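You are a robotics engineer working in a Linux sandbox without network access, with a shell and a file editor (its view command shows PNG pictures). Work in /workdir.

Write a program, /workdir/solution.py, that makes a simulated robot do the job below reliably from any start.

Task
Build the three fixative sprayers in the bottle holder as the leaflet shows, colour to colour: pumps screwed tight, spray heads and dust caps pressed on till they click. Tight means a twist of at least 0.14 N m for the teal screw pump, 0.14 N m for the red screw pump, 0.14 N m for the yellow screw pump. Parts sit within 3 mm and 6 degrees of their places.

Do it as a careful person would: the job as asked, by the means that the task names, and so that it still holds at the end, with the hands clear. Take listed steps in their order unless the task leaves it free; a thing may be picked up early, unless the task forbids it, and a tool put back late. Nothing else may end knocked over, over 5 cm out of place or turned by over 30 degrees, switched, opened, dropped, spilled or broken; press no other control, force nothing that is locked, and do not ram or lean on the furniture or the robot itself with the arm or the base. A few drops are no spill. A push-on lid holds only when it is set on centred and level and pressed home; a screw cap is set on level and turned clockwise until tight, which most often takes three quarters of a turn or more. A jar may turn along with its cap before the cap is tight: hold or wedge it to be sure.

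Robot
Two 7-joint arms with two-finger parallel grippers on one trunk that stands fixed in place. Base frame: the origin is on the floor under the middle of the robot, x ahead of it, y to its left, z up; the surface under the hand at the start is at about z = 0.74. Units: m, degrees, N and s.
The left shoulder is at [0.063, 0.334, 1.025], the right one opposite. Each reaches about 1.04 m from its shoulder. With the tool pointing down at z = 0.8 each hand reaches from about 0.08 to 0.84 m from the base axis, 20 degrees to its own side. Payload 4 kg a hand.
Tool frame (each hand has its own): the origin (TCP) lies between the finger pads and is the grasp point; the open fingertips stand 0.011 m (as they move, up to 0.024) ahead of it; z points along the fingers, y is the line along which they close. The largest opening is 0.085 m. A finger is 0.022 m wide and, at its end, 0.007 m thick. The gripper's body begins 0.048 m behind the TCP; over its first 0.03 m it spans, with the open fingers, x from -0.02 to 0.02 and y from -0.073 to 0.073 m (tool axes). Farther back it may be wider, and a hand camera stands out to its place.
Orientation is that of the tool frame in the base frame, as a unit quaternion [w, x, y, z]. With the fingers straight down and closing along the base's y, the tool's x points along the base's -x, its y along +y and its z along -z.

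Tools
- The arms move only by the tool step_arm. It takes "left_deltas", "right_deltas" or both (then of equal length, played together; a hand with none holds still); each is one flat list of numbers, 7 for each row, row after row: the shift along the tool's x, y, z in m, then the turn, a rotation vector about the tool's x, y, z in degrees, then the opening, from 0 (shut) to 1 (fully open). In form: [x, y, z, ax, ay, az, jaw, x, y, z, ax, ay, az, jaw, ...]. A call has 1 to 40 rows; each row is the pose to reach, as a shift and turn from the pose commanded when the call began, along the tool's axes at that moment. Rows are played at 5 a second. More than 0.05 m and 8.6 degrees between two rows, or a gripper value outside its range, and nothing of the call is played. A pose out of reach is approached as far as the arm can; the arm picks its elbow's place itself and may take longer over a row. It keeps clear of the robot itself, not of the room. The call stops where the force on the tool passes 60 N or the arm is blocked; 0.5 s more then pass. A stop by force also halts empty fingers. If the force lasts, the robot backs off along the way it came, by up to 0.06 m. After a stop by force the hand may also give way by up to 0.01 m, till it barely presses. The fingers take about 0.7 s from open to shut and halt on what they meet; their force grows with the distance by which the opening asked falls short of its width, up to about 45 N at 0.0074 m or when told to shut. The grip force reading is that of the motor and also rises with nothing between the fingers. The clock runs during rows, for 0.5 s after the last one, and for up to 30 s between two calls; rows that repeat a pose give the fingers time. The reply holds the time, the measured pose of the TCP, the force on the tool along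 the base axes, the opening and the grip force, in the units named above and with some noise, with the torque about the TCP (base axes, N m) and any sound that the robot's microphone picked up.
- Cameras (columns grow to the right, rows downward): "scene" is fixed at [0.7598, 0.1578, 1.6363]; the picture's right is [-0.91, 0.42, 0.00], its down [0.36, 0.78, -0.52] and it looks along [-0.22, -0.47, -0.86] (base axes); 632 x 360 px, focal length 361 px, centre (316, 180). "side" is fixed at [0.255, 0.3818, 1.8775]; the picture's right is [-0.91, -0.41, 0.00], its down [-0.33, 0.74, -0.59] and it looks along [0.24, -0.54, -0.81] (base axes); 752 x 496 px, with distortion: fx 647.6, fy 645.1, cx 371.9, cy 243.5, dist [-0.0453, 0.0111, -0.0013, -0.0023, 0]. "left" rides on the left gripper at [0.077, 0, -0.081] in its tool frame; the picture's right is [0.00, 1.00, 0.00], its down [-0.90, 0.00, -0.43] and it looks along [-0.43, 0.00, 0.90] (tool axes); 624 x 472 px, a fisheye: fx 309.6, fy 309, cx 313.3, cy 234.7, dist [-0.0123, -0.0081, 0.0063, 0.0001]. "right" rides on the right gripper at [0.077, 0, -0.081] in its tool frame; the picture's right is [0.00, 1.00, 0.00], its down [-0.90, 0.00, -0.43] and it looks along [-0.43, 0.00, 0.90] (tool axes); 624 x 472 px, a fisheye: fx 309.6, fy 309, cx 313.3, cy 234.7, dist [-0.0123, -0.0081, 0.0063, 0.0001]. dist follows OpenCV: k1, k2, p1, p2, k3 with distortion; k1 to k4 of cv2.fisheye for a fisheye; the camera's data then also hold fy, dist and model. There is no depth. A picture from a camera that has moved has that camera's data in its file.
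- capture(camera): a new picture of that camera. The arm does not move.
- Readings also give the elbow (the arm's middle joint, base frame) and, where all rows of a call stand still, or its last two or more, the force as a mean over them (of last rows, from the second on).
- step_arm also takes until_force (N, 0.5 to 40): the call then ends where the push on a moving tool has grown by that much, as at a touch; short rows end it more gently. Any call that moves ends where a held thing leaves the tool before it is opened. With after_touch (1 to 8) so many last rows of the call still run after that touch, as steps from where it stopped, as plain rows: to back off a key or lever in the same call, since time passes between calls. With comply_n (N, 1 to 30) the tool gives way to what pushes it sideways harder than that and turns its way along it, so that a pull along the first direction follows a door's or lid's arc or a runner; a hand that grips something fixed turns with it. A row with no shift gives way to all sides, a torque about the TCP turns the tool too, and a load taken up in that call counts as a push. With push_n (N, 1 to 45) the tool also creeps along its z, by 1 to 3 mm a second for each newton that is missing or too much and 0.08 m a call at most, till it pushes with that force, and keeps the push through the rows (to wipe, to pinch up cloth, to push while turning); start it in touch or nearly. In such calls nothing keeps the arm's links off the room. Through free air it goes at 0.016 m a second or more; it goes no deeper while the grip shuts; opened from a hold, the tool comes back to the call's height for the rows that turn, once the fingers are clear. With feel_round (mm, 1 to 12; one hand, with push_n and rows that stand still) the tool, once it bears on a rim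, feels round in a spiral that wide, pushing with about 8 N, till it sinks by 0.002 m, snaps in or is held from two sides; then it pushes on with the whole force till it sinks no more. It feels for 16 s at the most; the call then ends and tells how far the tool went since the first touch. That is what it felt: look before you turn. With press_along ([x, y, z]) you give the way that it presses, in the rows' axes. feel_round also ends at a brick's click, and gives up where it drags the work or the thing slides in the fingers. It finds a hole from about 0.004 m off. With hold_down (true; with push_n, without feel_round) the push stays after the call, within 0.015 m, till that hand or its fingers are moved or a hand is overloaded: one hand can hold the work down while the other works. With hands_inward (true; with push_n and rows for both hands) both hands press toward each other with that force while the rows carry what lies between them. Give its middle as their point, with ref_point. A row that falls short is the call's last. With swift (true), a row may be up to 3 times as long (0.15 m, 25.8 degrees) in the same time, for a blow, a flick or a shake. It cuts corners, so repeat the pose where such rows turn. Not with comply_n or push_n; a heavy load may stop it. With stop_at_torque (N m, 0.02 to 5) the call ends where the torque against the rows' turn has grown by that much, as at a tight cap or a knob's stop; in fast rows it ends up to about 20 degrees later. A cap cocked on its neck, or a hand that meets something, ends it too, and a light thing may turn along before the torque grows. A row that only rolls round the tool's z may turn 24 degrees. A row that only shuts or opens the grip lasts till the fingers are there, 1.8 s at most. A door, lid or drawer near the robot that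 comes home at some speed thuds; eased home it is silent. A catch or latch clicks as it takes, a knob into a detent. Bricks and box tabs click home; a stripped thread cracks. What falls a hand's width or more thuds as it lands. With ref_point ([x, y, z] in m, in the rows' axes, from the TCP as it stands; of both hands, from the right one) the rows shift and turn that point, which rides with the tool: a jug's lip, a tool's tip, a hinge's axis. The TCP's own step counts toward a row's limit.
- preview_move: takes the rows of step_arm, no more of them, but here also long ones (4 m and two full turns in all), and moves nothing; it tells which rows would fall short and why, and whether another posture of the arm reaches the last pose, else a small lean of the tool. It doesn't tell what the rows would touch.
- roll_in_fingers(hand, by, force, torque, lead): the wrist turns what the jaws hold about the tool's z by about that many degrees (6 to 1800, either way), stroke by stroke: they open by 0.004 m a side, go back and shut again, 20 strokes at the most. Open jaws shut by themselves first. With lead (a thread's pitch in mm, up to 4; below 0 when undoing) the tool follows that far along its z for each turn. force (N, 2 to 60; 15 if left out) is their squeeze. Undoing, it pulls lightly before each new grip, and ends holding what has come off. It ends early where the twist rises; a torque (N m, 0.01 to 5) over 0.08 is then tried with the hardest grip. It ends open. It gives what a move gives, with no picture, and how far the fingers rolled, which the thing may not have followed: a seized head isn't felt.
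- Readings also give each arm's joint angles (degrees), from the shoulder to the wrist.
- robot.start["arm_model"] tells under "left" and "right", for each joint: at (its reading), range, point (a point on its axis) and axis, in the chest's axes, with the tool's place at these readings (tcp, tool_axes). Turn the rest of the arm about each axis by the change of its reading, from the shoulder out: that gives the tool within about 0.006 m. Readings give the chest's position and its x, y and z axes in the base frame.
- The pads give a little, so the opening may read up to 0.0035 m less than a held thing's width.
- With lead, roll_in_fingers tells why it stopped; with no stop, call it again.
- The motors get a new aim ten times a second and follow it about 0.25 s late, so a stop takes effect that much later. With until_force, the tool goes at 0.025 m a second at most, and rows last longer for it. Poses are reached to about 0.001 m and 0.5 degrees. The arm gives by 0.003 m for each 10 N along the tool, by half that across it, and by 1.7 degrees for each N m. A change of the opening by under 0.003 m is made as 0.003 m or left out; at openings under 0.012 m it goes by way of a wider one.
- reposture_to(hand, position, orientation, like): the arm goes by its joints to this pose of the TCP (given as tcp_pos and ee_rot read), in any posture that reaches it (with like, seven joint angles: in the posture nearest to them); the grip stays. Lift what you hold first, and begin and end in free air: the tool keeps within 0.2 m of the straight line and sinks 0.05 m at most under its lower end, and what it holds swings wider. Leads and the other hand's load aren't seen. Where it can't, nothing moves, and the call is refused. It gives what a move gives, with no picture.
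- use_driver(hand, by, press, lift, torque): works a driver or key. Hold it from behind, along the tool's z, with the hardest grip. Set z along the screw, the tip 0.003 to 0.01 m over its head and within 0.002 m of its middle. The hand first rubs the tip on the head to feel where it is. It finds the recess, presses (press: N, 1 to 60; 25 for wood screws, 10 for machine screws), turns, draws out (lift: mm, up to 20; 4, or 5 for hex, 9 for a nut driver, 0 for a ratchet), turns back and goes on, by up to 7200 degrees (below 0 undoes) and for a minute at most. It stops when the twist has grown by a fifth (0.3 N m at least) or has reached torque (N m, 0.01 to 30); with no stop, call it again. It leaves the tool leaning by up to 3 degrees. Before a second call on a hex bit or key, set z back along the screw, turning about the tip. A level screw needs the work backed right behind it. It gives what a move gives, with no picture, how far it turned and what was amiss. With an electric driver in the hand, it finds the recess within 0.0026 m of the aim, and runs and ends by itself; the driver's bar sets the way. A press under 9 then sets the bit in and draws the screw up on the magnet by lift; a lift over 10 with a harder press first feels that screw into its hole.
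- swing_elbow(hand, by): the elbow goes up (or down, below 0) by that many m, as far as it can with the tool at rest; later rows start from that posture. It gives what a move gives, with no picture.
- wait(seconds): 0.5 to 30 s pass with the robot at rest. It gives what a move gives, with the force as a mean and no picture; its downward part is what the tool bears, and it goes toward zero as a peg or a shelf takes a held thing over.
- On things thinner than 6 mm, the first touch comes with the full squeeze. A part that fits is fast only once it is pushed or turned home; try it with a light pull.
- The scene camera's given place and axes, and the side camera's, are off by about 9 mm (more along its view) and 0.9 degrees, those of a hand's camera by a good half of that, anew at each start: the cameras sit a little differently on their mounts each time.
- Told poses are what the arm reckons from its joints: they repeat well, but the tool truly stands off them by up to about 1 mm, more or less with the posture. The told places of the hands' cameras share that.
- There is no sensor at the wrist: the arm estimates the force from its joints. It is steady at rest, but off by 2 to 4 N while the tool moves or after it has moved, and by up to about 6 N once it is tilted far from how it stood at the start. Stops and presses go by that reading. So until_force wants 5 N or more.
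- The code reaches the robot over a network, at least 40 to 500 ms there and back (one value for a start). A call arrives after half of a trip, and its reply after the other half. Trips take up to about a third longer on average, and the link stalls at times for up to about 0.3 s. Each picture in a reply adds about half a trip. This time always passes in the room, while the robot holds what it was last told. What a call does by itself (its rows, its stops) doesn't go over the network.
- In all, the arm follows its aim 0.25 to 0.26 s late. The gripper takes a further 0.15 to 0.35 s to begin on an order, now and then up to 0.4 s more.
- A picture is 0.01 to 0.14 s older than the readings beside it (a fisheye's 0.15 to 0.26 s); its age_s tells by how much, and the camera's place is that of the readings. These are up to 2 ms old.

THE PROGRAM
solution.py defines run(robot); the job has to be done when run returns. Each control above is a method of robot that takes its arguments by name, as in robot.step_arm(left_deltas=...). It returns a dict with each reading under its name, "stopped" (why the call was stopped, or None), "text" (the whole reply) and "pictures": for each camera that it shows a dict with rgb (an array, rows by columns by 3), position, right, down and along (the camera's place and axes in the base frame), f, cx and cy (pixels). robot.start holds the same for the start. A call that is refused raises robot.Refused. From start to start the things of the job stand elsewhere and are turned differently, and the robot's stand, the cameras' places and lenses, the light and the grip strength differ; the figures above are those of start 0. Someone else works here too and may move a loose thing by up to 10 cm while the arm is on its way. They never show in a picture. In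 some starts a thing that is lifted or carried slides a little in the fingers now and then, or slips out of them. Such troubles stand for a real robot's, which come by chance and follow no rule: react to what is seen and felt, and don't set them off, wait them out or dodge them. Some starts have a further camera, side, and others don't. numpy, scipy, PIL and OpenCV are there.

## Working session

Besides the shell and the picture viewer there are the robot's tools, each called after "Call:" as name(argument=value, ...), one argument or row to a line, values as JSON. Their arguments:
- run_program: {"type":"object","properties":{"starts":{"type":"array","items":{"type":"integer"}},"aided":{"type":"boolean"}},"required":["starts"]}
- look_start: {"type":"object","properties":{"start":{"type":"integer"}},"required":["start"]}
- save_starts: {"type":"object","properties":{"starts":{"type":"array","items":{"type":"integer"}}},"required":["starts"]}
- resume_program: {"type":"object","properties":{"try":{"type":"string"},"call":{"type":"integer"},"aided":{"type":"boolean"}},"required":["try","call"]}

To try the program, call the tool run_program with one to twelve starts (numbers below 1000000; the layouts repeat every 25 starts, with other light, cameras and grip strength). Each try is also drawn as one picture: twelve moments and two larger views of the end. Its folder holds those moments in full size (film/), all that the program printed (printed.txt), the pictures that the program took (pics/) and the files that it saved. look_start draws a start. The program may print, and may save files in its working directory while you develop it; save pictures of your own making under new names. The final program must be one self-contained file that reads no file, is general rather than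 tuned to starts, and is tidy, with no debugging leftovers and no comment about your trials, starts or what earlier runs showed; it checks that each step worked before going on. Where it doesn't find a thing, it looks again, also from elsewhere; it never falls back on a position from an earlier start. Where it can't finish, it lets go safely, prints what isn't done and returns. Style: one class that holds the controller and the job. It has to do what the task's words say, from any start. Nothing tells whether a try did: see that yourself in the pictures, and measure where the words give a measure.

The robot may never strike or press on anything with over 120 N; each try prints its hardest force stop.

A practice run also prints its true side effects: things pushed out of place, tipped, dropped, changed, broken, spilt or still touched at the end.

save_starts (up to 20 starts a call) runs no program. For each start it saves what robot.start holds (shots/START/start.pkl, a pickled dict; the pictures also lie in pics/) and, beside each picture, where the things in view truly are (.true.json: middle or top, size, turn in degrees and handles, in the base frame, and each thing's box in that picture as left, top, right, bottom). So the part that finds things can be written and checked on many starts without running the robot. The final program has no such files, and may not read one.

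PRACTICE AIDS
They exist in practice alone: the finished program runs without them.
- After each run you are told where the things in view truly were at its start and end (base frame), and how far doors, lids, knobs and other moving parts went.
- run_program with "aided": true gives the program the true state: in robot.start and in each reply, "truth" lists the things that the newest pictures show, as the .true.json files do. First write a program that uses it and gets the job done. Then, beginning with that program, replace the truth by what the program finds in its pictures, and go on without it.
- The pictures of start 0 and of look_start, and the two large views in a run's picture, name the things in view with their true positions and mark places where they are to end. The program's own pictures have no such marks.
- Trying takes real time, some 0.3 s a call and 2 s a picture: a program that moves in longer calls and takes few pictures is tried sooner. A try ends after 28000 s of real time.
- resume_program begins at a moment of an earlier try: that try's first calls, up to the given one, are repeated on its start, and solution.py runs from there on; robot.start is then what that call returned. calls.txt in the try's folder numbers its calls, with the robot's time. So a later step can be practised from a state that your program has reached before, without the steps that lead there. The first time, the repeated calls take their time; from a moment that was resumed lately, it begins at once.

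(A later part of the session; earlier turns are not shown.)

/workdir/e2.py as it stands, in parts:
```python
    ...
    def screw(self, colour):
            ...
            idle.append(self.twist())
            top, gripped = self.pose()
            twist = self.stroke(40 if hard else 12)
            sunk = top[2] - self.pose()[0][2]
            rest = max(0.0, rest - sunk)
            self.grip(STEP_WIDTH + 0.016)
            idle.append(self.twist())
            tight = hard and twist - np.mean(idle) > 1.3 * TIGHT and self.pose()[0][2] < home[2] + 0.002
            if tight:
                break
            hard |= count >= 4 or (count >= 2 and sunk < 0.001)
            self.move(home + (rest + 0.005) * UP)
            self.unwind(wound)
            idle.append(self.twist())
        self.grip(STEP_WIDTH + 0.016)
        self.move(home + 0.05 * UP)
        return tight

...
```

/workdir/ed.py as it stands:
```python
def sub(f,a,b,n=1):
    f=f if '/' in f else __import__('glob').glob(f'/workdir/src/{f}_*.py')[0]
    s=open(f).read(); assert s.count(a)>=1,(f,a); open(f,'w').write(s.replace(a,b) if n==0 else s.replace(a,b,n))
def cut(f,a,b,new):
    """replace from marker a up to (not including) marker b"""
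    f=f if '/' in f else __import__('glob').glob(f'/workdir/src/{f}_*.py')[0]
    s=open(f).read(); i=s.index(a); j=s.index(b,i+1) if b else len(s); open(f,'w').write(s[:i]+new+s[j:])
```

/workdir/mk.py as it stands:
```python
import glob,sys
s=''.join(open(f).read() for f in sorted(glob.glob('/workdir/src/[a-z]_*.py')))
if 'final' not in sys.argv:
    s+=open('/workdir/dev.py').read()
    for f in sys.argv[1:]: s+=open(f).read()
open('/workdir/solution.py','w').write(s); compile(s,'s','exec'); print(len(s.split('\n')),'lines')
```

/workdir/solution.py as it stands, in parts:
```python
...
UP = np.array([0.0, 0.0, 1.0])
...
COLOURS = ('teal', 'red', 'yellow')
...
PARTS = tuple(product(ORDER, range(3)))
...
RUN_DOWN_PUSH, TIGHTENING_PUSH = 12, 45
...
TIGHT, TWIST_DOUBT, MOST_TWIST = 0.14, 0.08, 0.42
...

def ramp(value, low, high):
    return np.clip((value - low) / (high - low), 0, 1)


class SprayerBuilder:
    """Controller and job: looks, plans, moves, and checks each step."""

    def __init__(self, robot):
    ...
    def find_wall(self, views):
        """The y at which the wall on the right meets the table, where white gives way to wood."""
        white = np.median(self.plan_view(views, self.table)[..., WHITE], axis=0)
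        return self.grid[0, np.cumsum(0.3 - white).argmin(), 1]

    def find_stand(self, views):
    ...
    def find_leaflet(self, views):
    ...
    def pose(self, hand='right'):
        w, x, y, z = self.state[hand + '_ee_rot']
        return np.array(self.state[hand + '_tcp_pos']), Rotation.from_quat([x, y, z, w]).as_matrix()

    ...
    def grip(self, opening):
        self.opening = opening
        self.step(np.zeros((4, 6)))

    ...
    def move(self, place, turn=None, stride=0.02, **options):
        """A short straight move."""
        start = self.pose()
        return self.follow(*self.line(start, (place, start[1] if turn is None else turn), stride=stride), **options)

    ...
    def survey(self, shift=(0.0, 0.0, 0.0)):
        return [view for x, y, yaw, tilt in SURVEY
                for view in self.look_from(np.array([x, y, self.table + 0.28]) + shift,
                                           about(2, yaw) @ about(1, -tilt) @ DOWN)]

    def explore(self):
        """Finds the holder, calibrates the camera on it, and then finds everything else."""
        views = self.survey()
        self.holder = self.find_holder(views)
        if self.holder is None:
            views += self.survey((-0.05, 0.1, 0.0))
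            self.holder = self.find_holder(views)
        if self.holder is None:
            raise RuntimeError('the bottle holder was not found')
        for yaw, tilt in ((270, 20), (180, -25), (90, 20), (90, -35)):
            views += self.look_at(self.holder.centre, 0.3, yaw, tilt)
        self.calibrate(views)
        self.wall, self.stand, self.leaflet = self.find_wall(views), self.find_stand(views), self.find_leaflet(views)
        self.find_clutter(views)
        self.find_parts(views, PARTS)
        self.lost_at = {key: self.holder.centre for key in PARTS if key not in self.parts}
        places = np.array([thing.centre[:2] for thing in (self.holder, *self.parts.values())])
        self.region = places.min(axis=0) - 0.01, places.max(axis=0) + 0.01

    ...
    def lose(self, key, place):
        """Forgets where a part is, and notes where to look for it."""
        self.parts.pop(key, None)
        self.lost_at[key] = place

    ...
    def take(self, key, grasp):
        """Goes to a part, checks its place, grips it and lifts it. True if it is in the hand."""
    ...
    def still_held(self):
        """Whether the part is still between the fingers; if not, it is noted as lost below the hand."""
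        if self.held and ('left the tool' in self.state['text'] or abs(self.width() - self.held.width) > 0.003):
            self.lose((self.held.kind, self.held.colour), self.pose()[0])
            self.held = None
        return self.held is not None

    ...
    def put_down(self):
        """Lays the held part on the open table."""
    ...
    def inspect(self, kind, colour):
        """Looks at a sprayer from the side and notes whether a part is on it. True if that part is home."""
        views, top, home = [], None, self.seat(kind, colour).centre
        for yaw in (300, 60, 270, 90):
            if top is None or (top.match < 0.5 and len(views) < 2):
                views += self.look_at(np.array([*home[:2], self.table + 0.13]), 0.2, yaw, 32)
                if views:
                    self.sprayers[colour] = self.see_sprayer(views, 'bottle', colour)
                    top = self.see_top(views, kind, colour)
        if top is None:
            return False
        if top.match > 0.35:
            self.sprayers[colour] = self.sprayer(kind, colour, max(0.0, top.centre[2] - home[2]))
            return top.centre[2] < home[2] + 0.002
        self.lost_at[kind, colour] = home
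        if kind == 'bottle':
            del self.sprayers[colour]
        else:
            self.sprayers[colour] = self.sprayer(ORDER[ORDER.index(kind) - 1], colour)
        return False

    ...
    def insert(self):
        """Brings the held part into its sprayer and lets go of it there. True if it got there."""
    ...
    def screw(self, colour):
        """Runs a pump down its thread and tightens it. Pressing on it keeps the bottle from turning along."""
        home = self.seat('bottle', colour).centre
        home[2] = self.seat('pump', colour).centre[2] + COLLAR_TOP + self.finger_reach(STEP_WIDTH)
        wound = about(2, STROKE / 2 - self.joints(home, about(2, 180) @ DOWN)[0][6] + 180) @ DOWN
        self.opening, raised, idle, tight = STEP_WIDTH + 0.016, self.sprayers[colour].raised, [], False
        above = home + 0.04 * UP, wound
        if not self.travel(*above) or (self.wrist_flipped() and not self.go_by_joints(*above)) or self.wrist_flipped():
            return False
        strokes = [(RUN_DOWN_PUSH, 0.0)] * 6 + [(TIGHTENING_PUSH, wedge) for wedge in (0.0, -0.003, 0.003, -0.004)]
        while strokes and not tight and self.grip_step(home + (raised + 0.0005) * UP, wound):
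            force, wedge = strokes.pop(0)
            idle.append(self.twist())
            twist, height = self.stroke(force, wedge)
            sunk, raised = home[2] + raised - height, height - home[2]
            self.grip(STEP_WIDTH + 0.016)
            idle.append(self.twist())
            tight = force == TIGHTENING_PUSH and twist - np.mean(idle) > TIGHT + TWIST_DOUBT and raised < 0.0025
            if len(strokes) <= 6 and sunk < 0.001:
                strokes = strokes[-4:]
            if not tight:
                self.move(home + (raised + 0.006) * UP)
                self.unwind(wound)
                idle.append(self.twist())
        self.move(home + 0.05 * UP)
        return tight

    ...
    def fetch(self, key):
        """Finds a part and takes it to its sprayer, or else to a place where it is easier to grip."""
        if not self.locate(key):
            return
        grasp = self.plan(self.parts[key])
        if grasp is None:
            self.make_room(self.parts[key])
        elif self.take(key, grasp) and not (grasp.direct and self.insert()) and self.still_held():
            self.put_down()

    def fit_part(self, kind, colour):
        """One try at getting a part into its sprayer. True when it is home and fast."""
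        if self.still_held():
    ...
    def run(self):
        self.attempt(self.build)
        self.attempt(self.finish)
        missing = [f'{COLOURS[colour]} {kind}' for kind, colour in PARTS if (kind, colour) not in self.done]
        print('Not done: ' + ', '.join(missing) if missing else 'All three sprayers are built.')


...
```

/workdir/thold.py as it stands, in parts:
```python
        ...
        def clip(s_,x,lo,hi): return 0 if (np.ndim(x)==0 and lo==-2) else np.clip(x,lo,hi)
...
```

Call:
run_program(
  starts=[201,204,206,208,209,210,212,215,216,217,219,221],
)

```text
start 201: the program ran to its end; ended at 1108 s after 542 calls; force stops 0; side effects: none; picture: runs/030_start201/film.png
truly, at the start (base frame, m): small teal bottle middle [0.727, -0.351, 0.796], turned 66.0 degrees; small red bottle middle [0.71, -0.199, 0.796], turned 166.0 degrees; small yellow bottle middle [0.517, -0.165, 0.796], turned 6.0 degrees; teal screw pump middle [0.498, -0.416, 0.753], turned 135.0 degrees; teal spray head middle [0.486, -0.212, 0.748], turned 3.0 degrees; teal dust cap middle [0.777, -0.635, 0.754], turned 126.0 degrees; red screw pump middle [0.618, -0.521, 0.753], turned -120.0 degrees; red spray head middle [0.466, -0.322, 0.748], turned 36.0 degrees; red dust cap middle [0.713, -0.261, 0.754], turned -72.0 degrees; yellow screw pump middle [0.553, -0.701, 0.753], turned 111.0 degrees; yellow spray head middle [0.519, -0.308, 0.748], turned -80.0 degrees; yellow dust cap middle [0.699, -0.739, 0.754], turned -87.0 degrees; pump stand middle [0.544, -0.571, 0.786], turned 16.0 degrees; red hand rest stick middle [0.634, 0.071, 0.758], turned 0.0 degrees; dust trough middle [0.634, 0.128, 0.763], turned 0.0 degrees; grey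 batten rest middle [0.635, 0.16, 0.749], turned -90.0 degrees
truly, at the end (base frame, m): small teal bottle middle [0.6, -0.255, 0.804], turned -10.0 degrees; small red bottle middle [0.599, -0.34, 0.804], turned 137.0 degrees; small yellow bottle middle [0.599, -0.425, 0.804], turned -40.0 degrees; teal screw pump middle [0.6, -0.255, 0.823], turned 60.0 degrees; teal spray head middle [0.6, -0.255, 0.88], turned 2.0 degrees; teal dust cap middle [0.6, -0.255, 0.878], turned 130.0 degrees; red screw pump middle [0.599, -0.34, 0.823], turned -121.0 degrees; red spray head middle [0.599, -0.34, 0.881], turned 35.0 degrees; red dust cap middle [0.599, -0.34, 0.878], turned -78.0 degrees; yellow screw pump middle [0.599, -0.425, 0.823], turned -98.0 degrees; yellow spray head middle [0.599, -0.425, 0.88], turned 51.0 degrees; yellow dust cap middle [0.599, -0.425, 0.878], turned -71.0 degrees; pump stand middle [0.544, -0.571, 0.786], turned 16.0 degrees; easel base middle [0.61, 0.45, 0.755], turned -90.0 degrees; ledge rail middle [0.634, 0.245, 0.766], turned 0.0 degrees; top rail middle [0.634, 0.188, 0.759], turned 0.0 degrees
All three sprayers are built.

start 204: the program ran to its end; ended at 1364 s after 658 calls; force stops 0; side effects: none; picture: runs/030_start204/film.png
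truly, at the start (base frame, m): small teal bottle middle [0.487, -0.008, 0.796], turned 8.0 degrees; small red bottle middle [0.67, -0.014, 0.796], turned 56.0 degrees; small yellow bottle middle [0.543, -0.075, 0.796], turned 111.0 degrees; teal screw pump middle [0.462, -0.346, 0.753], turned -116.0 degrees; teal spray head middle [0.691, -0.254, 0.748], turned -159.0 degrees; teal dust cap middle [0.517, -0.413, 0.754], turned 53.0 degrees; red screw pump middle [0.647, -0.479, 0.753], turned 117.0 degrees; red spray head middle [0.722, -0.303, 0.748], turned -37.0 degrees; red dust cap middle [0.476, -0.481, 0.754], turned 29.0 degrees; yellow screw pump middle [0.76, -0.648, 0.753], turned -6.0 degrees; yellow spray head middle [0.529, -0.464, 0.748], turned -105.0 degrees; yellow dust cap middle [0.377, -0.566, 0.754], turned 21.0 degrees; pump stand middle [0.63, -0.608, 0.786], turned 0.0 degrees; red hand rest stick middle [0.634, 0.071, 0.758], turned 0.0 degrees; dust trough middle [0.634, 0.128, 0.763], turned 0.0 degrees; grey batten rest middle [0.634, 0.16, 0.749], turned -90.0 degrees
truly, at the end (base frame, m): small teal bottle middle [0.6, -0.256, 0.804], turned 178.0 degrees; small red bottle middle [0.599, -0.34, 0.804], turned -29.0 degrees; small yellow bottle middle [0.599, -0.424, 0.804], turned 53.0 degrees; teal screw pump middle [0.6, -0.256, 0.823], turned -44.0 degrees; teal spray head middle [0.6, -0.256, 0.88], turned -179.0 degrees; teal dust cap middle [0.6, -0.256, 0.878], turned -143.0 degrees; red screw pump middle [0.599, -0.34, 0.823], turned -175.0 degrees; red spray head middle [0.599, -0.34, 0.88], turned -33.0 degrees; red dust cap middle [0.599, -0.34, 0.878], turned 50.0 degrees; yellow screw pump middle [0.599, -0.424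, 0.823], turned 93.0 degrees; yellow spray head middle [0.599, -0.424, 0.88], turned -106.0 degrees; yellow dust cap middle [0.599, -0.424, 0.878], turned 44.0 degrees; easel base middle [0.609, 0.45, 0.755], turned -90.0 degrees; ledge rail middle [0.634, 0.245, 0.766], turned 0.0 degrees; pump stand middle [0.63, -0.608, 0.786], turned 0.0 degrees; top rail middle [0.634, 0.188, 0.759], turned 0.0 degrees
All three sprayers are built.

start 206: the program ran to its end; ended at 1075 s after 561 calls; force stops 0; side effects: none; picture: runs/030_start206/film.png
truly, at the start (base frame, m): small teal bottle middle [0.52, -0.255, 0.796], turned -54.0 degrees; small red bottle middle [0.511, -0.003, 0.796], turned 148.0 degrees; small yellow bottle middle [0.663, 0.036, 0.796], turned 150.0 degrees; teal screw pump middle [0.523, -0.406, 0.753], turned 85.0 degrees; teal spray head middle [0.73, -0.23, 0.748], turned -113.0 degrees; teal dust cap middle [0.752, -0.186, 0.754], turned -112.0 degrees; red screw pump middle [0.516, -0.551, 0.753], turned 155.0 degrees; red spray head middle [0.723, -0.133, 0.748], turned -19.0 degrees; red dust cap middle [0.547, -0.353, 0.754], turned -66.0 degrees; yellow screw pump middle [0.637, -0.496, 0.753], turned 82.0 degrees; yellow spray head middle [0.618, -0.117, 0.748], turned 149.0 degrees; yellow dust cap middle [0.597, -0.329, 0.754], turned -5.0 degrees; pump stand middle [0.68, -0.558, 0.786], turned 0.0 degrees
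truly, at the end (base frame, m): small teal bottle middle [0.649, -0.205, 0.804], turned -38.0 degrees; small red bottle middle [0.649, -0.289, 0.804], turned 157.0 degrees; small yellow bottle middle [0.649, -0.374, 0.804], turned -69.0 degrees; teal screw pump middle [0.649, -0.205, 0.823], turned 178.0 degrees; teal spray head middle [0.649, -0.205, 0.88], turned -129.0 degrees; teal dust cap middle [0.649, -0.205, 0.878], turned -134.0 degrees; red screw pump middle [0.649, -0.289, 0.823], turned -74.0 degrees; red spray head middle [0.649, -0.289, 0.88], turned -25.0 degrees; red dust cap middle [0.649, -0.289, 0.878], turned -113.0 degrees; yellow screw pump middle [0.649, -0.374, 0.823], turned 58.0 degrees; yellow spray head middle [0.649, -0.374, 0.88], turned 21.0 degrees; yellow dust cap middle [0.649, -0.374, 0.878], turned -5.0 degrees; pump stand middle [0.68, -0.558, 0.786], turned 0.0 degrees; ledge rail middle [0.684, 0.295, 0.766], turned 0.0 degrees; easel base middle [0.659, 0.5, 0.755], turned -90.0 degrees; top rail middle [0.684, 0.238, 0.759], turned 0.0 degrees
All three sprayers are built.

start 208: the program ran to its end; ended at 1151 s after 546 calls; force stops 0; side effects: none; picture: runs/030_start208/film.png
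truly, at the start (base frame, m): small teal bottle middle [0.732, -0.092, 0.796], turned -139.0 degrees; small red bottle middle [0.734, -0.377, 0.796], turned 108.0 degrees; small yellow bottle middle [0.664, -0.312, 0.796], turned -119.0 degrees; teal screw pump middle [0.561, -0.518, 0.753], turned -29.0 degrees; teal spray head middle [0.486, -0.396, 0.748], turned 174.0 degrees; teal dust cap middle [0.73, -0.456, 0.754], turned 153.0 degrees; red screw pump middle [0.67, -0.648, 0.753], turned -129.0 degrees; red spray head middle [0.527, -0.273, 0.748], turned 84.0 degrees; red dust cap middle [0.383, -0.597, 0.754], turned -175.0 degrees; yellow screw pump middle [0.708, -0.433, 0.753], turned -160.0 degrees; yellow spray head middle [0.507, -0.226, 0.748], turned 170.0 degrees; yellow dust cap middle [0.712, -0.51, 0.754], turned -65.0 degrees; pump stand middle [0.63, -0.608, 0.786], turned 0.0 degrees; red hand rest stick middle [0.634, 0.071, 0.758], turned 0.0 degrees; dust trough middle [0.634, 0.128, 0.763], turned 0.0 degrees; grey batten rest middle [0.634, 0.16, 0.749], turned -90.0 degrees
truly, at the end (base frame, m): small teal bottle middle [0.599, -0.255, 0.804], turned -170.0 degrees; small red bottle middle [0.599, -0.341, 0.804], turned 66.0 degrees; small yellow bottle middle [0.599, -0.426, 0.804], turned 132.0 degrees; teal screw pump middle [0.599, -0.255, 0.823], turned 129.0 degrees; teal spray head middle [0.599, -0.255, 0.88], turned -135.0 degrees; teal dust cap middle [0.599, -0.255, 0.878], turned 140.0 degrees; red screw pump middle [0.599, -0.341, 0.823], turned -169.0 degrees; red spray head middle [0.599, -0.341, 0.88], turned -80.0 degrees; red dust cap middle [0.599, -0.341, 0.878], turned -136.0 degrees; yellow screw pump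 middle [0.599, -0.426, 0.823], turned 129.0 degrees; yellow spray head middle [0.599, -0.426, 0.88], turned 179.0 degrees; yellow dust cap middle [0.599, -0.426, 0.878], turned -42.0 degrees; easel base middle [0.609, 0.45, 0.755], turned -90.0 degrees; ledge rail middle [0.634, 0.245, 0.766], turned 0.0 degrees; pump stand middle [0.63, -0.608, 0.786], turned 0.0 degrees; top rail middle [0.634, 0.188, 0.759], turned 0.0 degrees
All three sprayers are built.

start 209: the program ran to its end; ended at 1212 s after 579 calls; force stops 0; side effects: none; picture: runs/030_start209/film.png
truly, at the start (base frame, m): small teal bottle middle [0.722, -0.112, 0.796], turned 175.0 degrees; small red bottle middle [0.75, 0.012, 0.796], turned 119.0 degrees; small yellow bottle middle [0.585, -0.198, 0.796], turned -150.0 degrees; teal screw pump middle [0.773, -0.311, 0.753], turned 34.0 degrees; teal spray head middle [0.669, -0.473, 0.748], turned -33.0 degrees; teal dust cap middle [0.733, -0.21, 0.754], turned 24.0 degrees; red screw pump middle [0.715, -0.267, 0.753], turned 0.0 degrees; red spray head middle [0.485, -0.252, 0.748], turned 145.0 degrees; red dust cap middle [0.772, -0.433, 0.754], turned 17.0 degrees; yellow screw pump middle [0.682, -0.652, 0.753], turned -74.0 degrees; yellow spray head middle [0.674, -0.071, 0.748], turned 42.0 degrees; yellow dust cap middle [0.74, -0.485, 0.754], turned 109.0 degrees; pump stand middle [0.68, -0.558, 0.786], turned 0.0 degrees; red hand rest stick middle [0.684, 0.121, 0.758], turned 0.0 degrees
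truly, at the end (base frame, m): small teal bottle middle [0.649, -0.205, 0.804], turned -176.0 degrees; small red bottle middle [0.649, -0.29, 0.804], turned -174.0 degrees; small yellow bottle middle [0.649, -0.375, 0.804], turned 82.0 degrees; teal screw pump middle [0.649, -0.205, 0.823], turned 165.0 degrees; teal spray head middle [0.649, -0.205, 0.88], turned 27.0 degrees; teal dust cap middle [0.649, -0.205, 0.878], turned 8.0 degrees; red screw pump middle [0.649, -0.29, 0.823], turned -9.0 degrees; red spray head middle [0.649, -0.29, 0.88], turned 138.0 degrees; red dust cap middle [0.649, -0.29, 0.878], turned 10.0 degrees; yellow screw pump middle [0.649, -0.375, 0.823], turned 158.0 degrees; yellow spray head middle [0.649, -0.375, 0.881], turned 23.0 degrees; yellow dust cap middle [0.649, -0.375, 0.878], turned -167.0 degrees; pump stand middle [0.68, -0.558, 0.786], turned 0.0 degrees; ledge rail middle [0.684, 0.295, 0.766], turned 0.0 degrees; easel base middle [0.659, 0.5, 0.755], turned -90.0 degrees; top rail middle [0.684, 0.238, 0.759], turned 0.0 degrees
All three sprayers are built.

start 210: the program ran to its end; ended at 1300 s after 567 calls; force stops 0; side effects: none; picture: runs/030_start210/film.png
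truly, at the start (base frame, m): small teal bottle middle [0.734, -0.167, 0.796], turned -27.0 degrees; small red bottle middle [0.612, -0.16, 0.796], turned 164.0 degrees; small yellow bottle middle [0.53, -0.332, 0.796], turned -142.0 degrees; teal screw pump middle [0.492, -0.516, 0.753], turned 36.0 degrees; teal spray head middle [0.668, -0.375, 0.748], turned -7.0 degrees; teal dust cap middle [0.736, -0.267, 0.754], turned -41.0 degrees; red screw pump middle [0.726, -0.498, 0.753], turned 18.0 degrees; red spray head middle [0.369, -0.19, 0.748], turned 136.0 degrees; red dust cap middle [0.664, -0.743, 0.754], turned 161.0 degrees; yellow screw pump middle [0.709, -0.337, 0.753], turned -179.0 degrees; yellow spray head middle [0.511, -0.022, 0.748], turned -5.0 degrees; yellow dust cap middle [0.648, -0.568, 0.754], turned -4.0 degrees; red hand rest stick middle [0.634, 0.021, 0.758], turned 0.0 degrees; dust trough middle [0.634, 0.078, 0.763], turned 0.0 degrees; grey batten rest middle [0.634, 0.11, 0.749], turned -90.0 degrees; top rail middle [0.634, 0.138, 0.759], turned 0.0 degrees
truly, at the end (base frame, m): small teal bottle middle [0.599, -0.305, 0.804], turned 65.0 degrees; small red bottle middle [0.599, -0.389, 0.804], turned 33.0 degrees; small yellow bottle middle [0.599, -0.475, 0.804], turned -168.0 degrees; teal screw pump middle [0.599, -0.305, 0.823], turned 178.0 degrees; teal spray head middle [0.599, -0.305, 0.88], turned 14.0 degrees; teal dust cap middle [0.599, -0.305, 0.878], turned -56.0 degrees; red screw pump middle [0.599, -0.389, 0.823], turned -172.0 degrees; red spray head middle [0.599, -0.389, 0.88], turned 113.0 degrees; red dust cap middle [0.599, -0.389, 0.878], turned -132.0 degrees; yellow screw pump middle [0.599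, -0.475, 0.823], turned -117.0 degrees; yellow spray head middle [0.599, -0.475, 0.88], turned 106.0 degrees; yellow dust cap middle [0.599, -0.475, 0.878], turned 33.0 degrees; easel base middle [0.609, 0.4, 0.755], turned -90.0 degrees; ledge rail middle [0.634, 0.195, 0.766], turned 0.0 degrees; top rail middle [0.634, 0.138, 0.759], turned 0.0 degrees
All three sprayers are built.

start 212: the program ran to its end; ended at 1048 s after 527 calls; force stops 0; side effects: none; picture: runs/030_start212/film.png
truly, at the start (base frame, m): small teal bottle middle [0.493, -0.087, 0.796], turned -94.0 degrees; small red bottle middle [0.616, -0.048, 0.796], turned -122.0 degrees; small yellow bottle middle [0.818, 0.038, 0.796], turned 107.0 degrees; teal screw pump middle [0.64, -0.595, 0.753], turned 71.0 degrees; teal spray head middle [0.426, -0.3, 0.748], turned 61.0 degrees; teal dust cap middle [0.652, -0.385, 0.754], turned 81.0 degrees; red screw pump middle [0.742, -0.309, 0.757], turned -150.0 degrees; red spray head middle [0.685, -0.237, 0.748], turned 42.0 degrees; red dust cap middle [0.743, -0.404, 0.754], turned -169.0 degrees; yellow screw pump middle [0.515, -0.588, 0.753], turned 59.0 degrees; yellow spray head middle [0.614, -0.111, 0.748], turned 31.0 degrees; yellow dust cap middle [0.476, -0.424, 0.754], turned 59.0 degrees; pump stand middle [0.615, -0.528, 0.786], turned 20.0 degrees; red hand rest stick middle [0.634, 0.121, 0.758], turned 0.0 degrees; dust trough middle [0.634, 0.178, 0.763], turned 0.0 degrees
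truly, at the end (base frame, m): small teal bottle middle [0.599, -0.206, 0.804], turned -103.0 degrees; small red bottle middle [0.599, -0.29, 0.804], turned 155.0 degrees; small yellow bottle middle [0.599, -0.375, 0.804], turned 130.0 degrees; teal screw pump middle [0.599, -0.206, 0.823], turned 155.0 degrees; teal spray head middle [0.6, -0.205, 0.88], turned 68.0 degrees; teal dust cap middle [0.599, -0.206, 0.878], turned 20.0 degrees; red screw pump middle [0.599, -0.29, 0.823], turned 38.0 degrees; red spray head middle [0.599, -0.29, 0.88], turned 23.0 degrees; red dust cap middle [0.599, -0.29, 0.878], turned -162.0 degrees; yellow screw pump middle [0.599, -0.375, 0.823], turned -98.0 degrees; yellow spray head middle [0.599, -0.375, 0.88], turned -25.0 degrees; yellow dust cap middle [0.599, -0.375, 0.878], turned 74.0 degrees; pump stand middle [0.615, -0.528, 0.786], turned 20.0 degrees; ledge rail middle [0.634, 0.295, 0.766], turned 0.0 degrees; easel base middle [0.609, 0.5, 0.755], turned -90.0 degrees; top rail middle [0.634, 0.238, 0.759], turned 0.0 degrees
All three sprayers are built.

start 215: the program ran to its end; ended at 1023 s after 531 calls; force stops 0; side effects: none; picture: runs/030_start215/film.png
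truly, at the start (base frame, m): small teal bottle middle [0.718, -0.292, 0.796], turned 172.0 degrees; small red bottle middle [0.7, 0.007, 0.796], turned 89.0 degrees; small yellow bottle middle [0.716, -0.176, 0.796], turned -132.0 degrees; teal screw pump middle [0.523, -0.436, 0.753], turned 142.0 degrees; teal spray head middle [0.583, -0.134, 0.748], turned 129.0 degrees; teal dust cap middle [0.591, -0.705, 0.754], turned 22.0 degrees; red screw pump middle [0.748, -0.434, 0.754], turned 55.0 degrees; red spray head middle [0.501, -0.354, 0.748], turned -109.0 degrees; red dust cap middle [0.805, -0.606, 0.754], turned -59.0 degrees; yellow screw pump middle [0.478, -0.549, 0.753], turned -65.0 degrees; yellow spray head middle [0.736, -0.103, 0.748], turned -43.0 degrees; yellow dust cap middle [0.483, -0.313, 0.754], turned -102.0 degrees; red hand rest stick middle [0.634, 0.071, 0.758], turned 0.0 degrees; dust trough middle [0.634, 0.128, 0.763], turned 0.0 degrees; grey batten rest middle [0.634, 0.16, 0.749], turned -90.0 degrees; top rail middle [0.634, 0.188, 0.759], turned 0.0 degrees
truly, at the end (base frame, m): small teal bottle middle [0.6, -0.255, 0.804], turned -10.0 degrees; small red bottle middle [0.599, -0.339, 0.804], turned 98.0 degrees; small yellow bottle middle [0.6, -0.426, 0.804], turned -179.0 degrees; teal screw pump middle [0.6, -0.255, 0.823], turned -48.0 degrees; teal spray head middle [0.6, -0.255, 0.881], turned 121.0 degrees; teal dust cap middle [0.6, -0.255, 0.878], turned 61.0 degrees; red screw pump middle [0.599, -0.339, 0.823], turned -133.0 degrees; red spray head middle [0.599, -0.339, 0.88], turned -56.0 degrees; red dust cap middle [0.599, -0.339, 0.878], turned -52.0 degrees; yellow screw pump middle [0.6, -0.426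, 0.823], turned -123.0 degrees; yellow spray head middle [0.6, -0.426, 0.88], turned -77.0 degrees; yellow dust cap middle [0.6, -0.426, 0.878], turned -123.0 degrees; easel base middle [0.609, 0.45, 0.755], turned -90.0 degrees; ledge rail middle [0.634, 0.245, 0.766], turned 0.0 degrees; pump stand middle [0.63, -0.608, 0.786], turned 0.0 degrees; top rail middle [0.634, 0.188, 0.759], turned 0.0 degrees
All three sprayers are built.

start 216: the program ran to its end; ended at 1326 s after 628 calls; force stops 0; side effects: none; picture: runs/030_start216/film.png
truly, at the start (base frame, m): small teal bottle middle [0.666, -0.113, 0.796], turned -18.0 degrees; small red bottle middle [0.379, -0.257, 0.796], turned -82.0 degrees; small yellow bottle middle [0.462, -0.417, 0.796], turned 82.0 degrees; teal screw pump middle [0.449, -0.739, 0.753], turned -20.0 degrees; teal spray head middle [0.487, -0.174, 0.748], turned -28.0 degrees; teal dust cap middle [0.712, -0.192, 0.754], turned 157.0 degrees; red screw pump middle [0.738, -0.199, 0.753], turned -46.0 degrees; red spray head middle [0.479, -0.114, 0.748], turned 20.0 degrees; red dust cap middle [0.678, -0.499, 0.754], turned 105.0 degrees; yellow screw pump middle [0.566, -0.482, 0.754], turned 45.0 degrees; yellow spray head middle [0.525, -0.309, 0.748], turned 103.0 degrees; yellow dust cap middle [0.48, -0.293, 0.754], turned 50.0 degrees; pump stand middle [0.521, -0.632, 0.786], turned 6.0 degrees; red hand rest stick middle [0.634, 0.071, 0.758], turned 0.0 degrees; sprayer leaflet middle [0.856, -0.43, 0.873], turned -88.0 degrees; dust trough middle [0.634, 0.128, 0.763], turned 0.0 degrees
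truly, at the end (base frame, m): small teal bottle middle [0.599, -0.255, 0.804], turned -107.0 degrees; small red bottle middle [0.599, -0.341, 0.804], turned 112.0 degrees; small yellow bottle middle [0.599, -0.425, 0.804], turned 155.0 degrees; teal screw pump middle [0.599, -0.255, 0.823], turned 68.0 degrees; teal spray head middle [0.599, -0.255, 0.88], turned -43.0 degrees; teal dust cap middle [0.599, -0.255, 0.878], turned 156.0 degrees; red screw pump middle [0.599, -0.341, 0.823], turned 29.0 degrees; red spray head middle [0.599, -0.34, 0.88], turned -19.0 degrees; red dust cap middle [0.599, -0.341, 0.878], turned 121.0 degrees; yellow screw pump middle [0.599, -0.425, 0.823], turned -32.0 degrees; yellow spray head middle [0.599, -0.425, 0.88], turned -82.0 degrees; yellow dust cap middle [0.599, -0.425, 0.878], turned 34.0 degrees; easel base middle [0.61, 0.45, 0.755], turned -90.0 degrees; ledge rail middle [0.634, 0.245, 0.766], turned 0.0 degrees; pump stand middle [0.521, -0.632, 0.786], turned 6.0 degrees; top rail middle [0.634, 0.188, 0.759], turned 0.0 degrees
All three sprayers are built.

start 217: the program ran to its end; ended at 1238 s after 590 calls; force stops 0; side effects: none; picture: runs/030_start217/film.png
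truly, at the start (base frame, m): small teal bottle middle [0.494, -0.348, 0.796], turned -3.0 degrees; small red bottle middle [0.771, -0.42, 0.796], turned -80.0 degrees; small yellow bottle middle [0.589, -0.338, 0.796], turned 158.0 degrees; teal screw pump middle [0.681, -0.537, 0.753], turned -11.0 degrees; teal spray head middle [0.587, -0.476, 0.748], turned -134.0 degrees; teal dust cap middle [0.423, -0.485, 0.754], turned 30.0 degrees; red screw pump middle [0.642, -0.652, 0.753], turned 133.0 degrees; red spray head middle [0.677, 0.056, 0.748], turned 82.0 degrees; red dust cap middle [0.577, -0.218, 0.754], turned -2.0 degrees; yellow screw pump middle [0.728, -0.645, 0.759], turned -87.0 degrees; yellow spray head middle [0.756, -0.216, 0.748], turned 120.0 degrees; yellow dust cap middle [0.551, -0.418, 0.754], turned 122.0 degrees; red hand rest stick middle [0.684, 0.121, 0.758], turned 0.0 degrees; pump stand middle [0.723, -0.586, 0.786], turned -22.0 degrees; dust trough middle [0.684, 0.178, 0.763], turned 0.0 degrees
truly, at the end (base frame, m): small teal bottle middle [0.649, -0.204, 0.804], turned -84.0 degrees; small red bottle middle [0.65, -0.289, 0.804], turned -139.0 degrees; small yellow bottle middle [0.649, -0.376, 0.804], turned 128.0 degrees; teal screw pump middle [0.649, -0.204, 0.823], turned 64.0 degrees; teal spray head middle [0.649, -0.204, 0.88], turned -97.0 degrees; teal dust cap middle [0.649, -0.204, 0.878], turned 66.0 degrees; red screw pump middle [0.65, -0.289, 0.823], turned 98.0 degrees; red spray head middle [0.65, -0.289, 0.88], turned -17.0 degrees; red dust cap middle [0.65, -0.289, 0.878], turned -105.0 degrees; yellow screw pump middle [0.649, -0.376, 0.823], turned -120.0 degrees; yellow spray head middle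 [0.649, -0.376, 0.88], turned 111.0 degrees; yellow dust cap middle [0.649, -0.376, 0.878], turned 130.0 degrees; ledge rail middle [0.685, 0.295, 0.766], turned 0.0 degrees; easel base middle [0.66, 0.5, 0.755], turned -90.0 degrees; top rail middle [0.685, 0.238, 0.759], turned 0.0 degrees; pump stand middle [0.723, -0.586, 0.786], turned -22.0 degrees
All three sprayers are built.

start 219: the program ran to its end; ended at 1049 s after 528 calls; force stops 0; side effects: none; picture: runs/030_start219/film.png
truly, at the start (base frame, m): small teal bottle middle [0.468, -0.172, 0.796], turned -142.0 degrees; small red bottle middle [0.749, -0.002, 0.796], turned -92.0 degrees; small yellow bottle middle [0.726, -0.195, 0.796], turned -7.0 degrees; teal screw pump middle [0.664, -0.349, 0.753], turned -6.0 degrees; teal spray head middle [0.721, -0.472, 0.748], turned 151.0 degrees; teal dust cap middle [0.654, -0.221, 0.754], turned -97.0 degrees; red screw pump middle [0.507, -0.617, 0.759], turned 47.0 degrees; red spray head middle [0.497, -0.25, 0.748], turned -47.0 degrees; red dust cap middle [0.726, -0.389, 0.754], turned 5.0 degrees; yellow screw pump middle [0.562, -0.459, 0.753], turned -102.0 degrees; yellow spray head middle [0.709, -0.267, 0.748], turned 174.0 degrees; yellow dust cap middle [0.423, -0.328, 0.754], turned 77.0 degrees; pump stand middle [0.498, -0.563, 0.786], turned 6.0 degrees; red hand rest stick middle [0.634, 0.121, 0.758], turned 0.0 degrees
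truly, at the end (base frame, m): small teal bottle middle [0.599, -0.205, 0.804], turned -145.0 degrees; small red bottle middle [0.599, -0.29, 0.804], turned -164.0 degrees; small yellow bottle middle [0.599, -0.375, 0.804], turned -76.0 degrees; teal screw pump middle [0.599, -0.205, 0.823], turned -172.0 degrees; teal spray head middle [0.599, -0.205, 0.88], turned -179.0 degrees; teal dust cap middle [0.599, -0.205, 0.878], turned -120.0 degrees; red screw pump middle [0.599, -0.29, 0.823], turned -148.0 degrees; red spray head middle [0.599, -0.29, 0.88], turned -101.0 degrees; red dust cap middle [0.599, -0.29, 0.878], turned 13.0 degrees; yellow screw pump middle [0.599, -0.375, 0.823], turned 155.0 degrees; yellow spray head middle [0.599, -0.375, 0.88], turned 166.0 degrees; yellow dust cap middle [0.599, -0.375, 0.878], turned 76.0 degrees; pump stand middle [0.498, -0.563, 0.786], turned 6.0 degrees; ledge rail middle [0.634, 0.295, 0.766], turned 0.0 degrees; easel base middle [0.61, 0.5, 0.755], turned -90.0 degrees; top rail middle [0.634, 0.238, 0.759], turned 0.0 degrees
All three sprayers are built.

start 221: the program ran to its end; ended at 1280 s after 603 calls; force stops 0; side effects: none; picture: runs/030_start221/film.png
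truly, at the start (base frame, m): small teal bottle middle [0.684, -0.072, 0.796], turned 171.0 degrees; small red bottle middle [0.565, -0.211, 0.796], turned 105.0 degrees; small yellow bottle middle [0.875, -0.01, 0.796], turned -63.0 degrees; teal screw pump middle [0.672, -0.586, 0.759], turned -49.0 degrees; teal spray head middle [0.56, -0.162, 0.748], turned 81.0 degrees; teal dust cap middle [0.741, -0.197, 0.754], turned -139.0 degrees; red screw pump middle [0.584, -0.434, 0.753], turned 88.0 degrees; red spray head middle [0.518, -0.031, 0.748], turned 135.0 degrees; red dust cap middle [0.558, -0.342, 0.754], turned -150.0 degrees; yellow screw pump middle [0.589, -0.586, 0.753], turned -75.0 degrees; yellow spray head middle [0.573, -0.083, 0.748], turned 63.0 degrees; yellow dust cap middle [0.601, -0.121, 0.754], turned -174.0 degrees; pump stand middle [0.659, -0.516, 0.786], turned -24.0 degrees; easel base middle [0.659, 0.5, 0.755], turned -90.0 degrees; ledge rail middle [0.684, 0.295, 0.766], turned 0.0 degrees; top rail middle [0.684, 0.238, 0.759], turned 0.0 degrees
truly, at the end (base frame, m): small teal bottle middle [0.649, -0.205, 0.804], turned 167.0 degrees; small red bottle middle [0.649, -0.29, 0.804], turned 123.0 degrees; small yellow bottle middle [0.649, -0.375, 0.804], turned -12.0 degrees; teal screw pump middle [0.649, -0.205, 0.823], turned 168.0 degrees; teal spray head middle [0.649, -0.205, 0.88], turned 83.0 degrees; teal dust cap middle [0.649, -0.205, 0.878], turned -169.0 degrees; red screw pump middle [0.649, -0.29, 0.823], turned -145.0 degrees; red spray head middle [0.649, -0.29, 0.88], turned 105.0 degrees; red dust cap middle [0.649, -0.29, 0.878], turned -98.0 degrees; yellow screw pump middle [0.649, -0.375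, 0.823], turned -127.0 degrees; yellow spray head middle [0.649, -0.376, 0.88], turned 76.0 degrees; yellow dust cap middle [0.649, -0.375, 0.878], turned 88.0 degrees; pump stand middle [0.658, -0.517, 0.786], turned -24.0 degrees; ledge rail middle [0.684, 0.295, 0.766], turned 0.0 degrees; easel base middle [0.659, 0.5, 0.755], turned -90.0 degrees; top rail middle [0.684, 0.238, 0.759], turned 0.0 degrees
All three sprayers are built.
```

View /workdir/runs/030_start217/film.png

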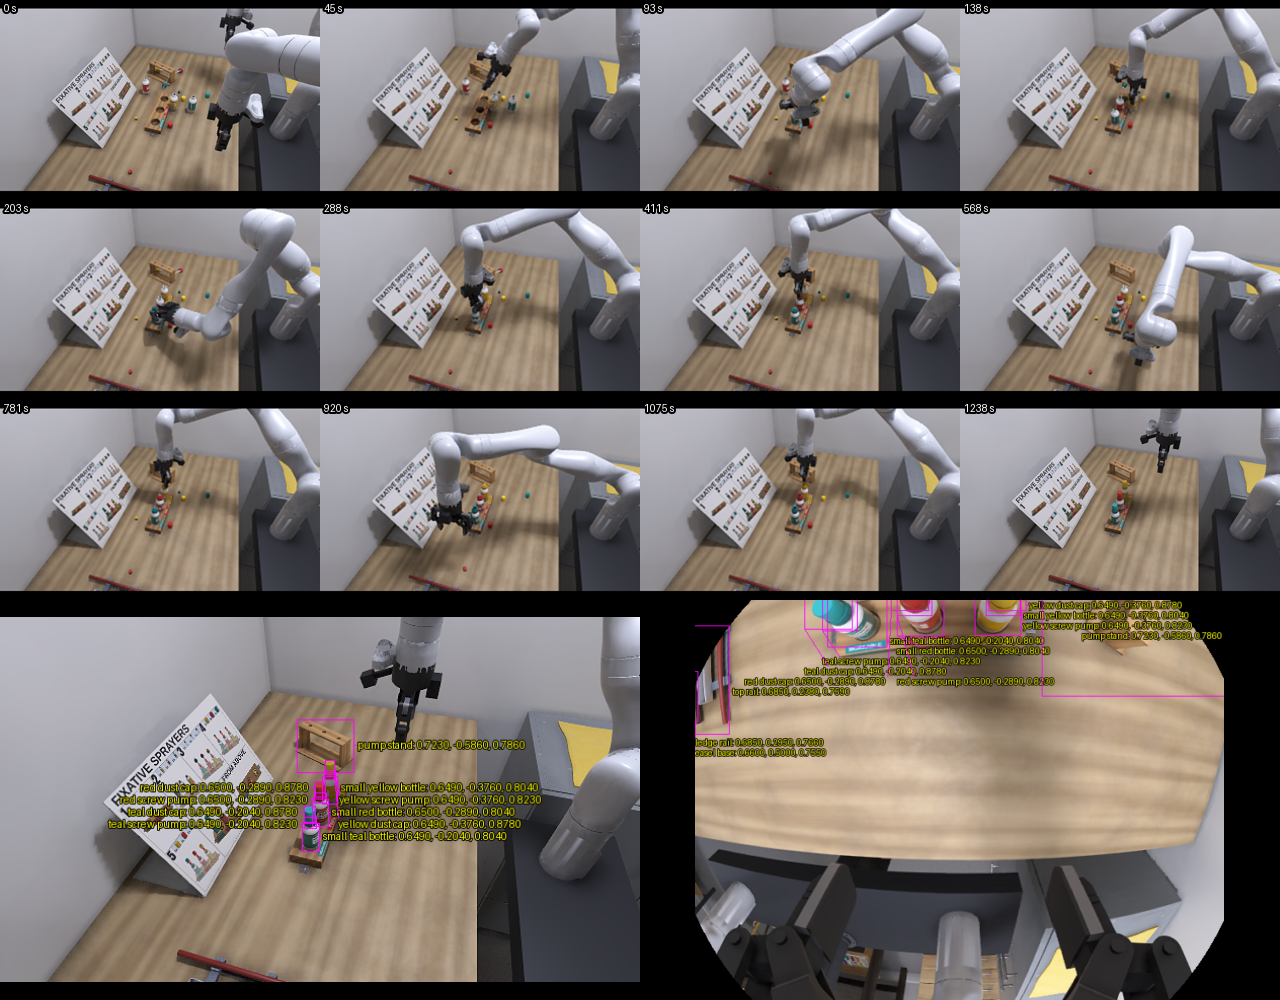

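```bash
cd /workdir && for d in runs/030_*; do echo "$d $(grep -c capture $d/calls.txt) pics, $(grep -c reposture $d/calls.txt) joint moves"; done
```

```text
runs/030_start201 62 pics, 0 joint moves
runs/030_start204 99 pics, 0 joint moves
runs/030_start206 53 pics, 0 joint moves
runs/030_start208 69 pics, 0 joint moves
runs/030_start209 61 pics, 0 joint moves
runs/030_start210 71 pics, 1 joint moves
runs/030_start212 65 pics, 0 joint moves
runs/030_start215 54 pics, 0 joint moves
runs/030_start216 75 pics, 1 joint moves
runs/030_start217 67 pics, 0 joint moves
runs/030_start219 61 pics, 0 joint moves
runs/030_start221 65 pics, 0 joint moves
```

```bash
cd /workdir && cp solution.py solution_final_v1.py && rm -rf src_v1 && cp -r src src_v1 && python3 - <<'E'
from ed import *
sub('a','''def ramp(value, low, high):
    return np.clip((value - low) / (high - low), 0, 1)
''','''def ramp(value, low, high):
    return np.clip((value - low) / (high - low), 0, 1)


def name_of(kind, colour):
    return f'{COLOURS[colour]} {kind}'
''')
sub('g',"""        self.wall, self.stand, self.leaflet = self.find_wall(views), self.find_stand(views), self.find_leaflet(views)
""","""        self.wall, self.stand, self.leaflet = self.find_wall(views), self.find_stand(views), self.find_leaflet(views)
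        if self.stand is None or self.leaflet is None:
            views += self.survey((-0.05, -0.08, 0.0))
            self.stand, self.leaflet = self.stand or self.find_stand(views), self.leaflet or self.find_leaflet(views)
""")
sub('g',"""            self.lose((self.held.kind, self.held.colour), self.pose()[0])
            self.held = None
""","""            print(f'The {name_of(self.held.kind, self.held.colour)} slipped out of the fingers.')
            self.lose((self.held.kind, self.held.colour), self.pose()[0])
            self.held = None
""")
sub('g',"""        self.lost_at[kind, colour] = home
""","""        print(f'The {name_of(kind, colour)} is not seen in its place.')
        self.lost_at[kind, colour] = home
""")
sub('g',"""        elif self.take(key, grasp) and not (grasp.direct and self.insert()) and self.still_held():
            self.put_down()
""","""        elif self.take(key, grasp) and not (grasp.direct and self.insert()) and self.still_held():
            if grasp.direct:
                print(f'The {name_of(*key)} did not go in and is set down for a new grip.')
            self.put_down()
""")
sub('g',"""            tight = force == TIGHTENING_PUSH and twist - np.mean(idle) > TIGHT + TWIST_DOUBT and raised < 0.0025
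""","""            twist -= np.mean(idle)
            tight = force == TIGHTENING_PUSH and twist > TIGHT + TWIST_DOUBT and raised < 0.0025
""")
sub('g',"""            if not tight:
                self.move(home + (raised + 0.006) * UP)
""","""            if tight:
                print(f'The {COLOURS[colour]} pump is tight at {twist:.2f} N m.')
            else:
                self.move(home + (raised + 0.006) * UP)
""")
sub('g',"missing = [f'{COLOURS[colour]} {kind}' for kind, colour in PARTS if (kind, colour) not in self.done]","missing = [name_of(*key) for key in PARTS if key not in self.done]")
E
python3 mk.py final; diff solution_final_v1.py solution.py; awk 'length>120' solution.py | wc -l; python3 -c "import ast;ast.parse(open('solution.py').read())"
python3 - <<'E'
import ast,re
s=open('/workdir/solution.py').read(); t=ast.parse(s)
names=[n.name for n in ast.walk(t) if isinstance(n,ast.FunctionDef)]+[x.id for n in t.body if isinstance(n,ast.Assign) for tg in n.targets for x in ast.walk(tg) if isinstance(x,ast.Name)]+[a.name for n in t.body if isinstance(n,(ast.Import,ast.ImportFrom)) for a in n.names]
print('unused:',[n for n in names if len(re.findall(r'\b'+n+r'\b',s))<2])
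E
```

```text
1519 lines
124a125,128
> def name_of(kind, colour):
>     return f'{COLOURS[colour]} {kind}'
> 
> 
1087a1092,1094
>         if self.stand is None or self.leaflet is None:
>             views += self.survey((-0.05, -0.08, 0.0))
>             self.stand, self.leaflet = self.stand or self.find_stand(views), self.leaflet or self.find_leaflet(views)
1206a1214
>             print(f'The {name_of(self.held.kind, self.held.colour)} slipped out of the fingers.')
1305a1314
>         print(f'The {name_of(kind, colour)} is not seen in its place.')
1415c1424,1425
<             tight = force == TIGHTENING_PUSH and twist - np.mean(idle) > TIGHT + TWIST_DOUBT and raised < 0.0025
---
>             twist -= np.mean(idle)
>             tight = force == TIGHTENING_PUSH and twist > TIGHT + TWIST_DOUBT and raised < 0.0025
1418c1428,1430
<             if not tight:
---
>             if tight:
>                 print(f'The {COLOURS[colour]} pump is tight at {twist:.2f} N m.')
>             else:
1452a1465,1466
>             if grasp.direct:
>                 print(f'The {name_of(*key)} did not go in and is set down for a new grip.')
1499c1513
<         missing = [f'{COLOURS[colour]} {kind}' for kind, colour in PARTS if (kind, colour) not in self.done]
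---
>         missing = [name_of(*key) for key in PARTS if key not in self.done]
0
unused: ['__init__', 'numpy']
```

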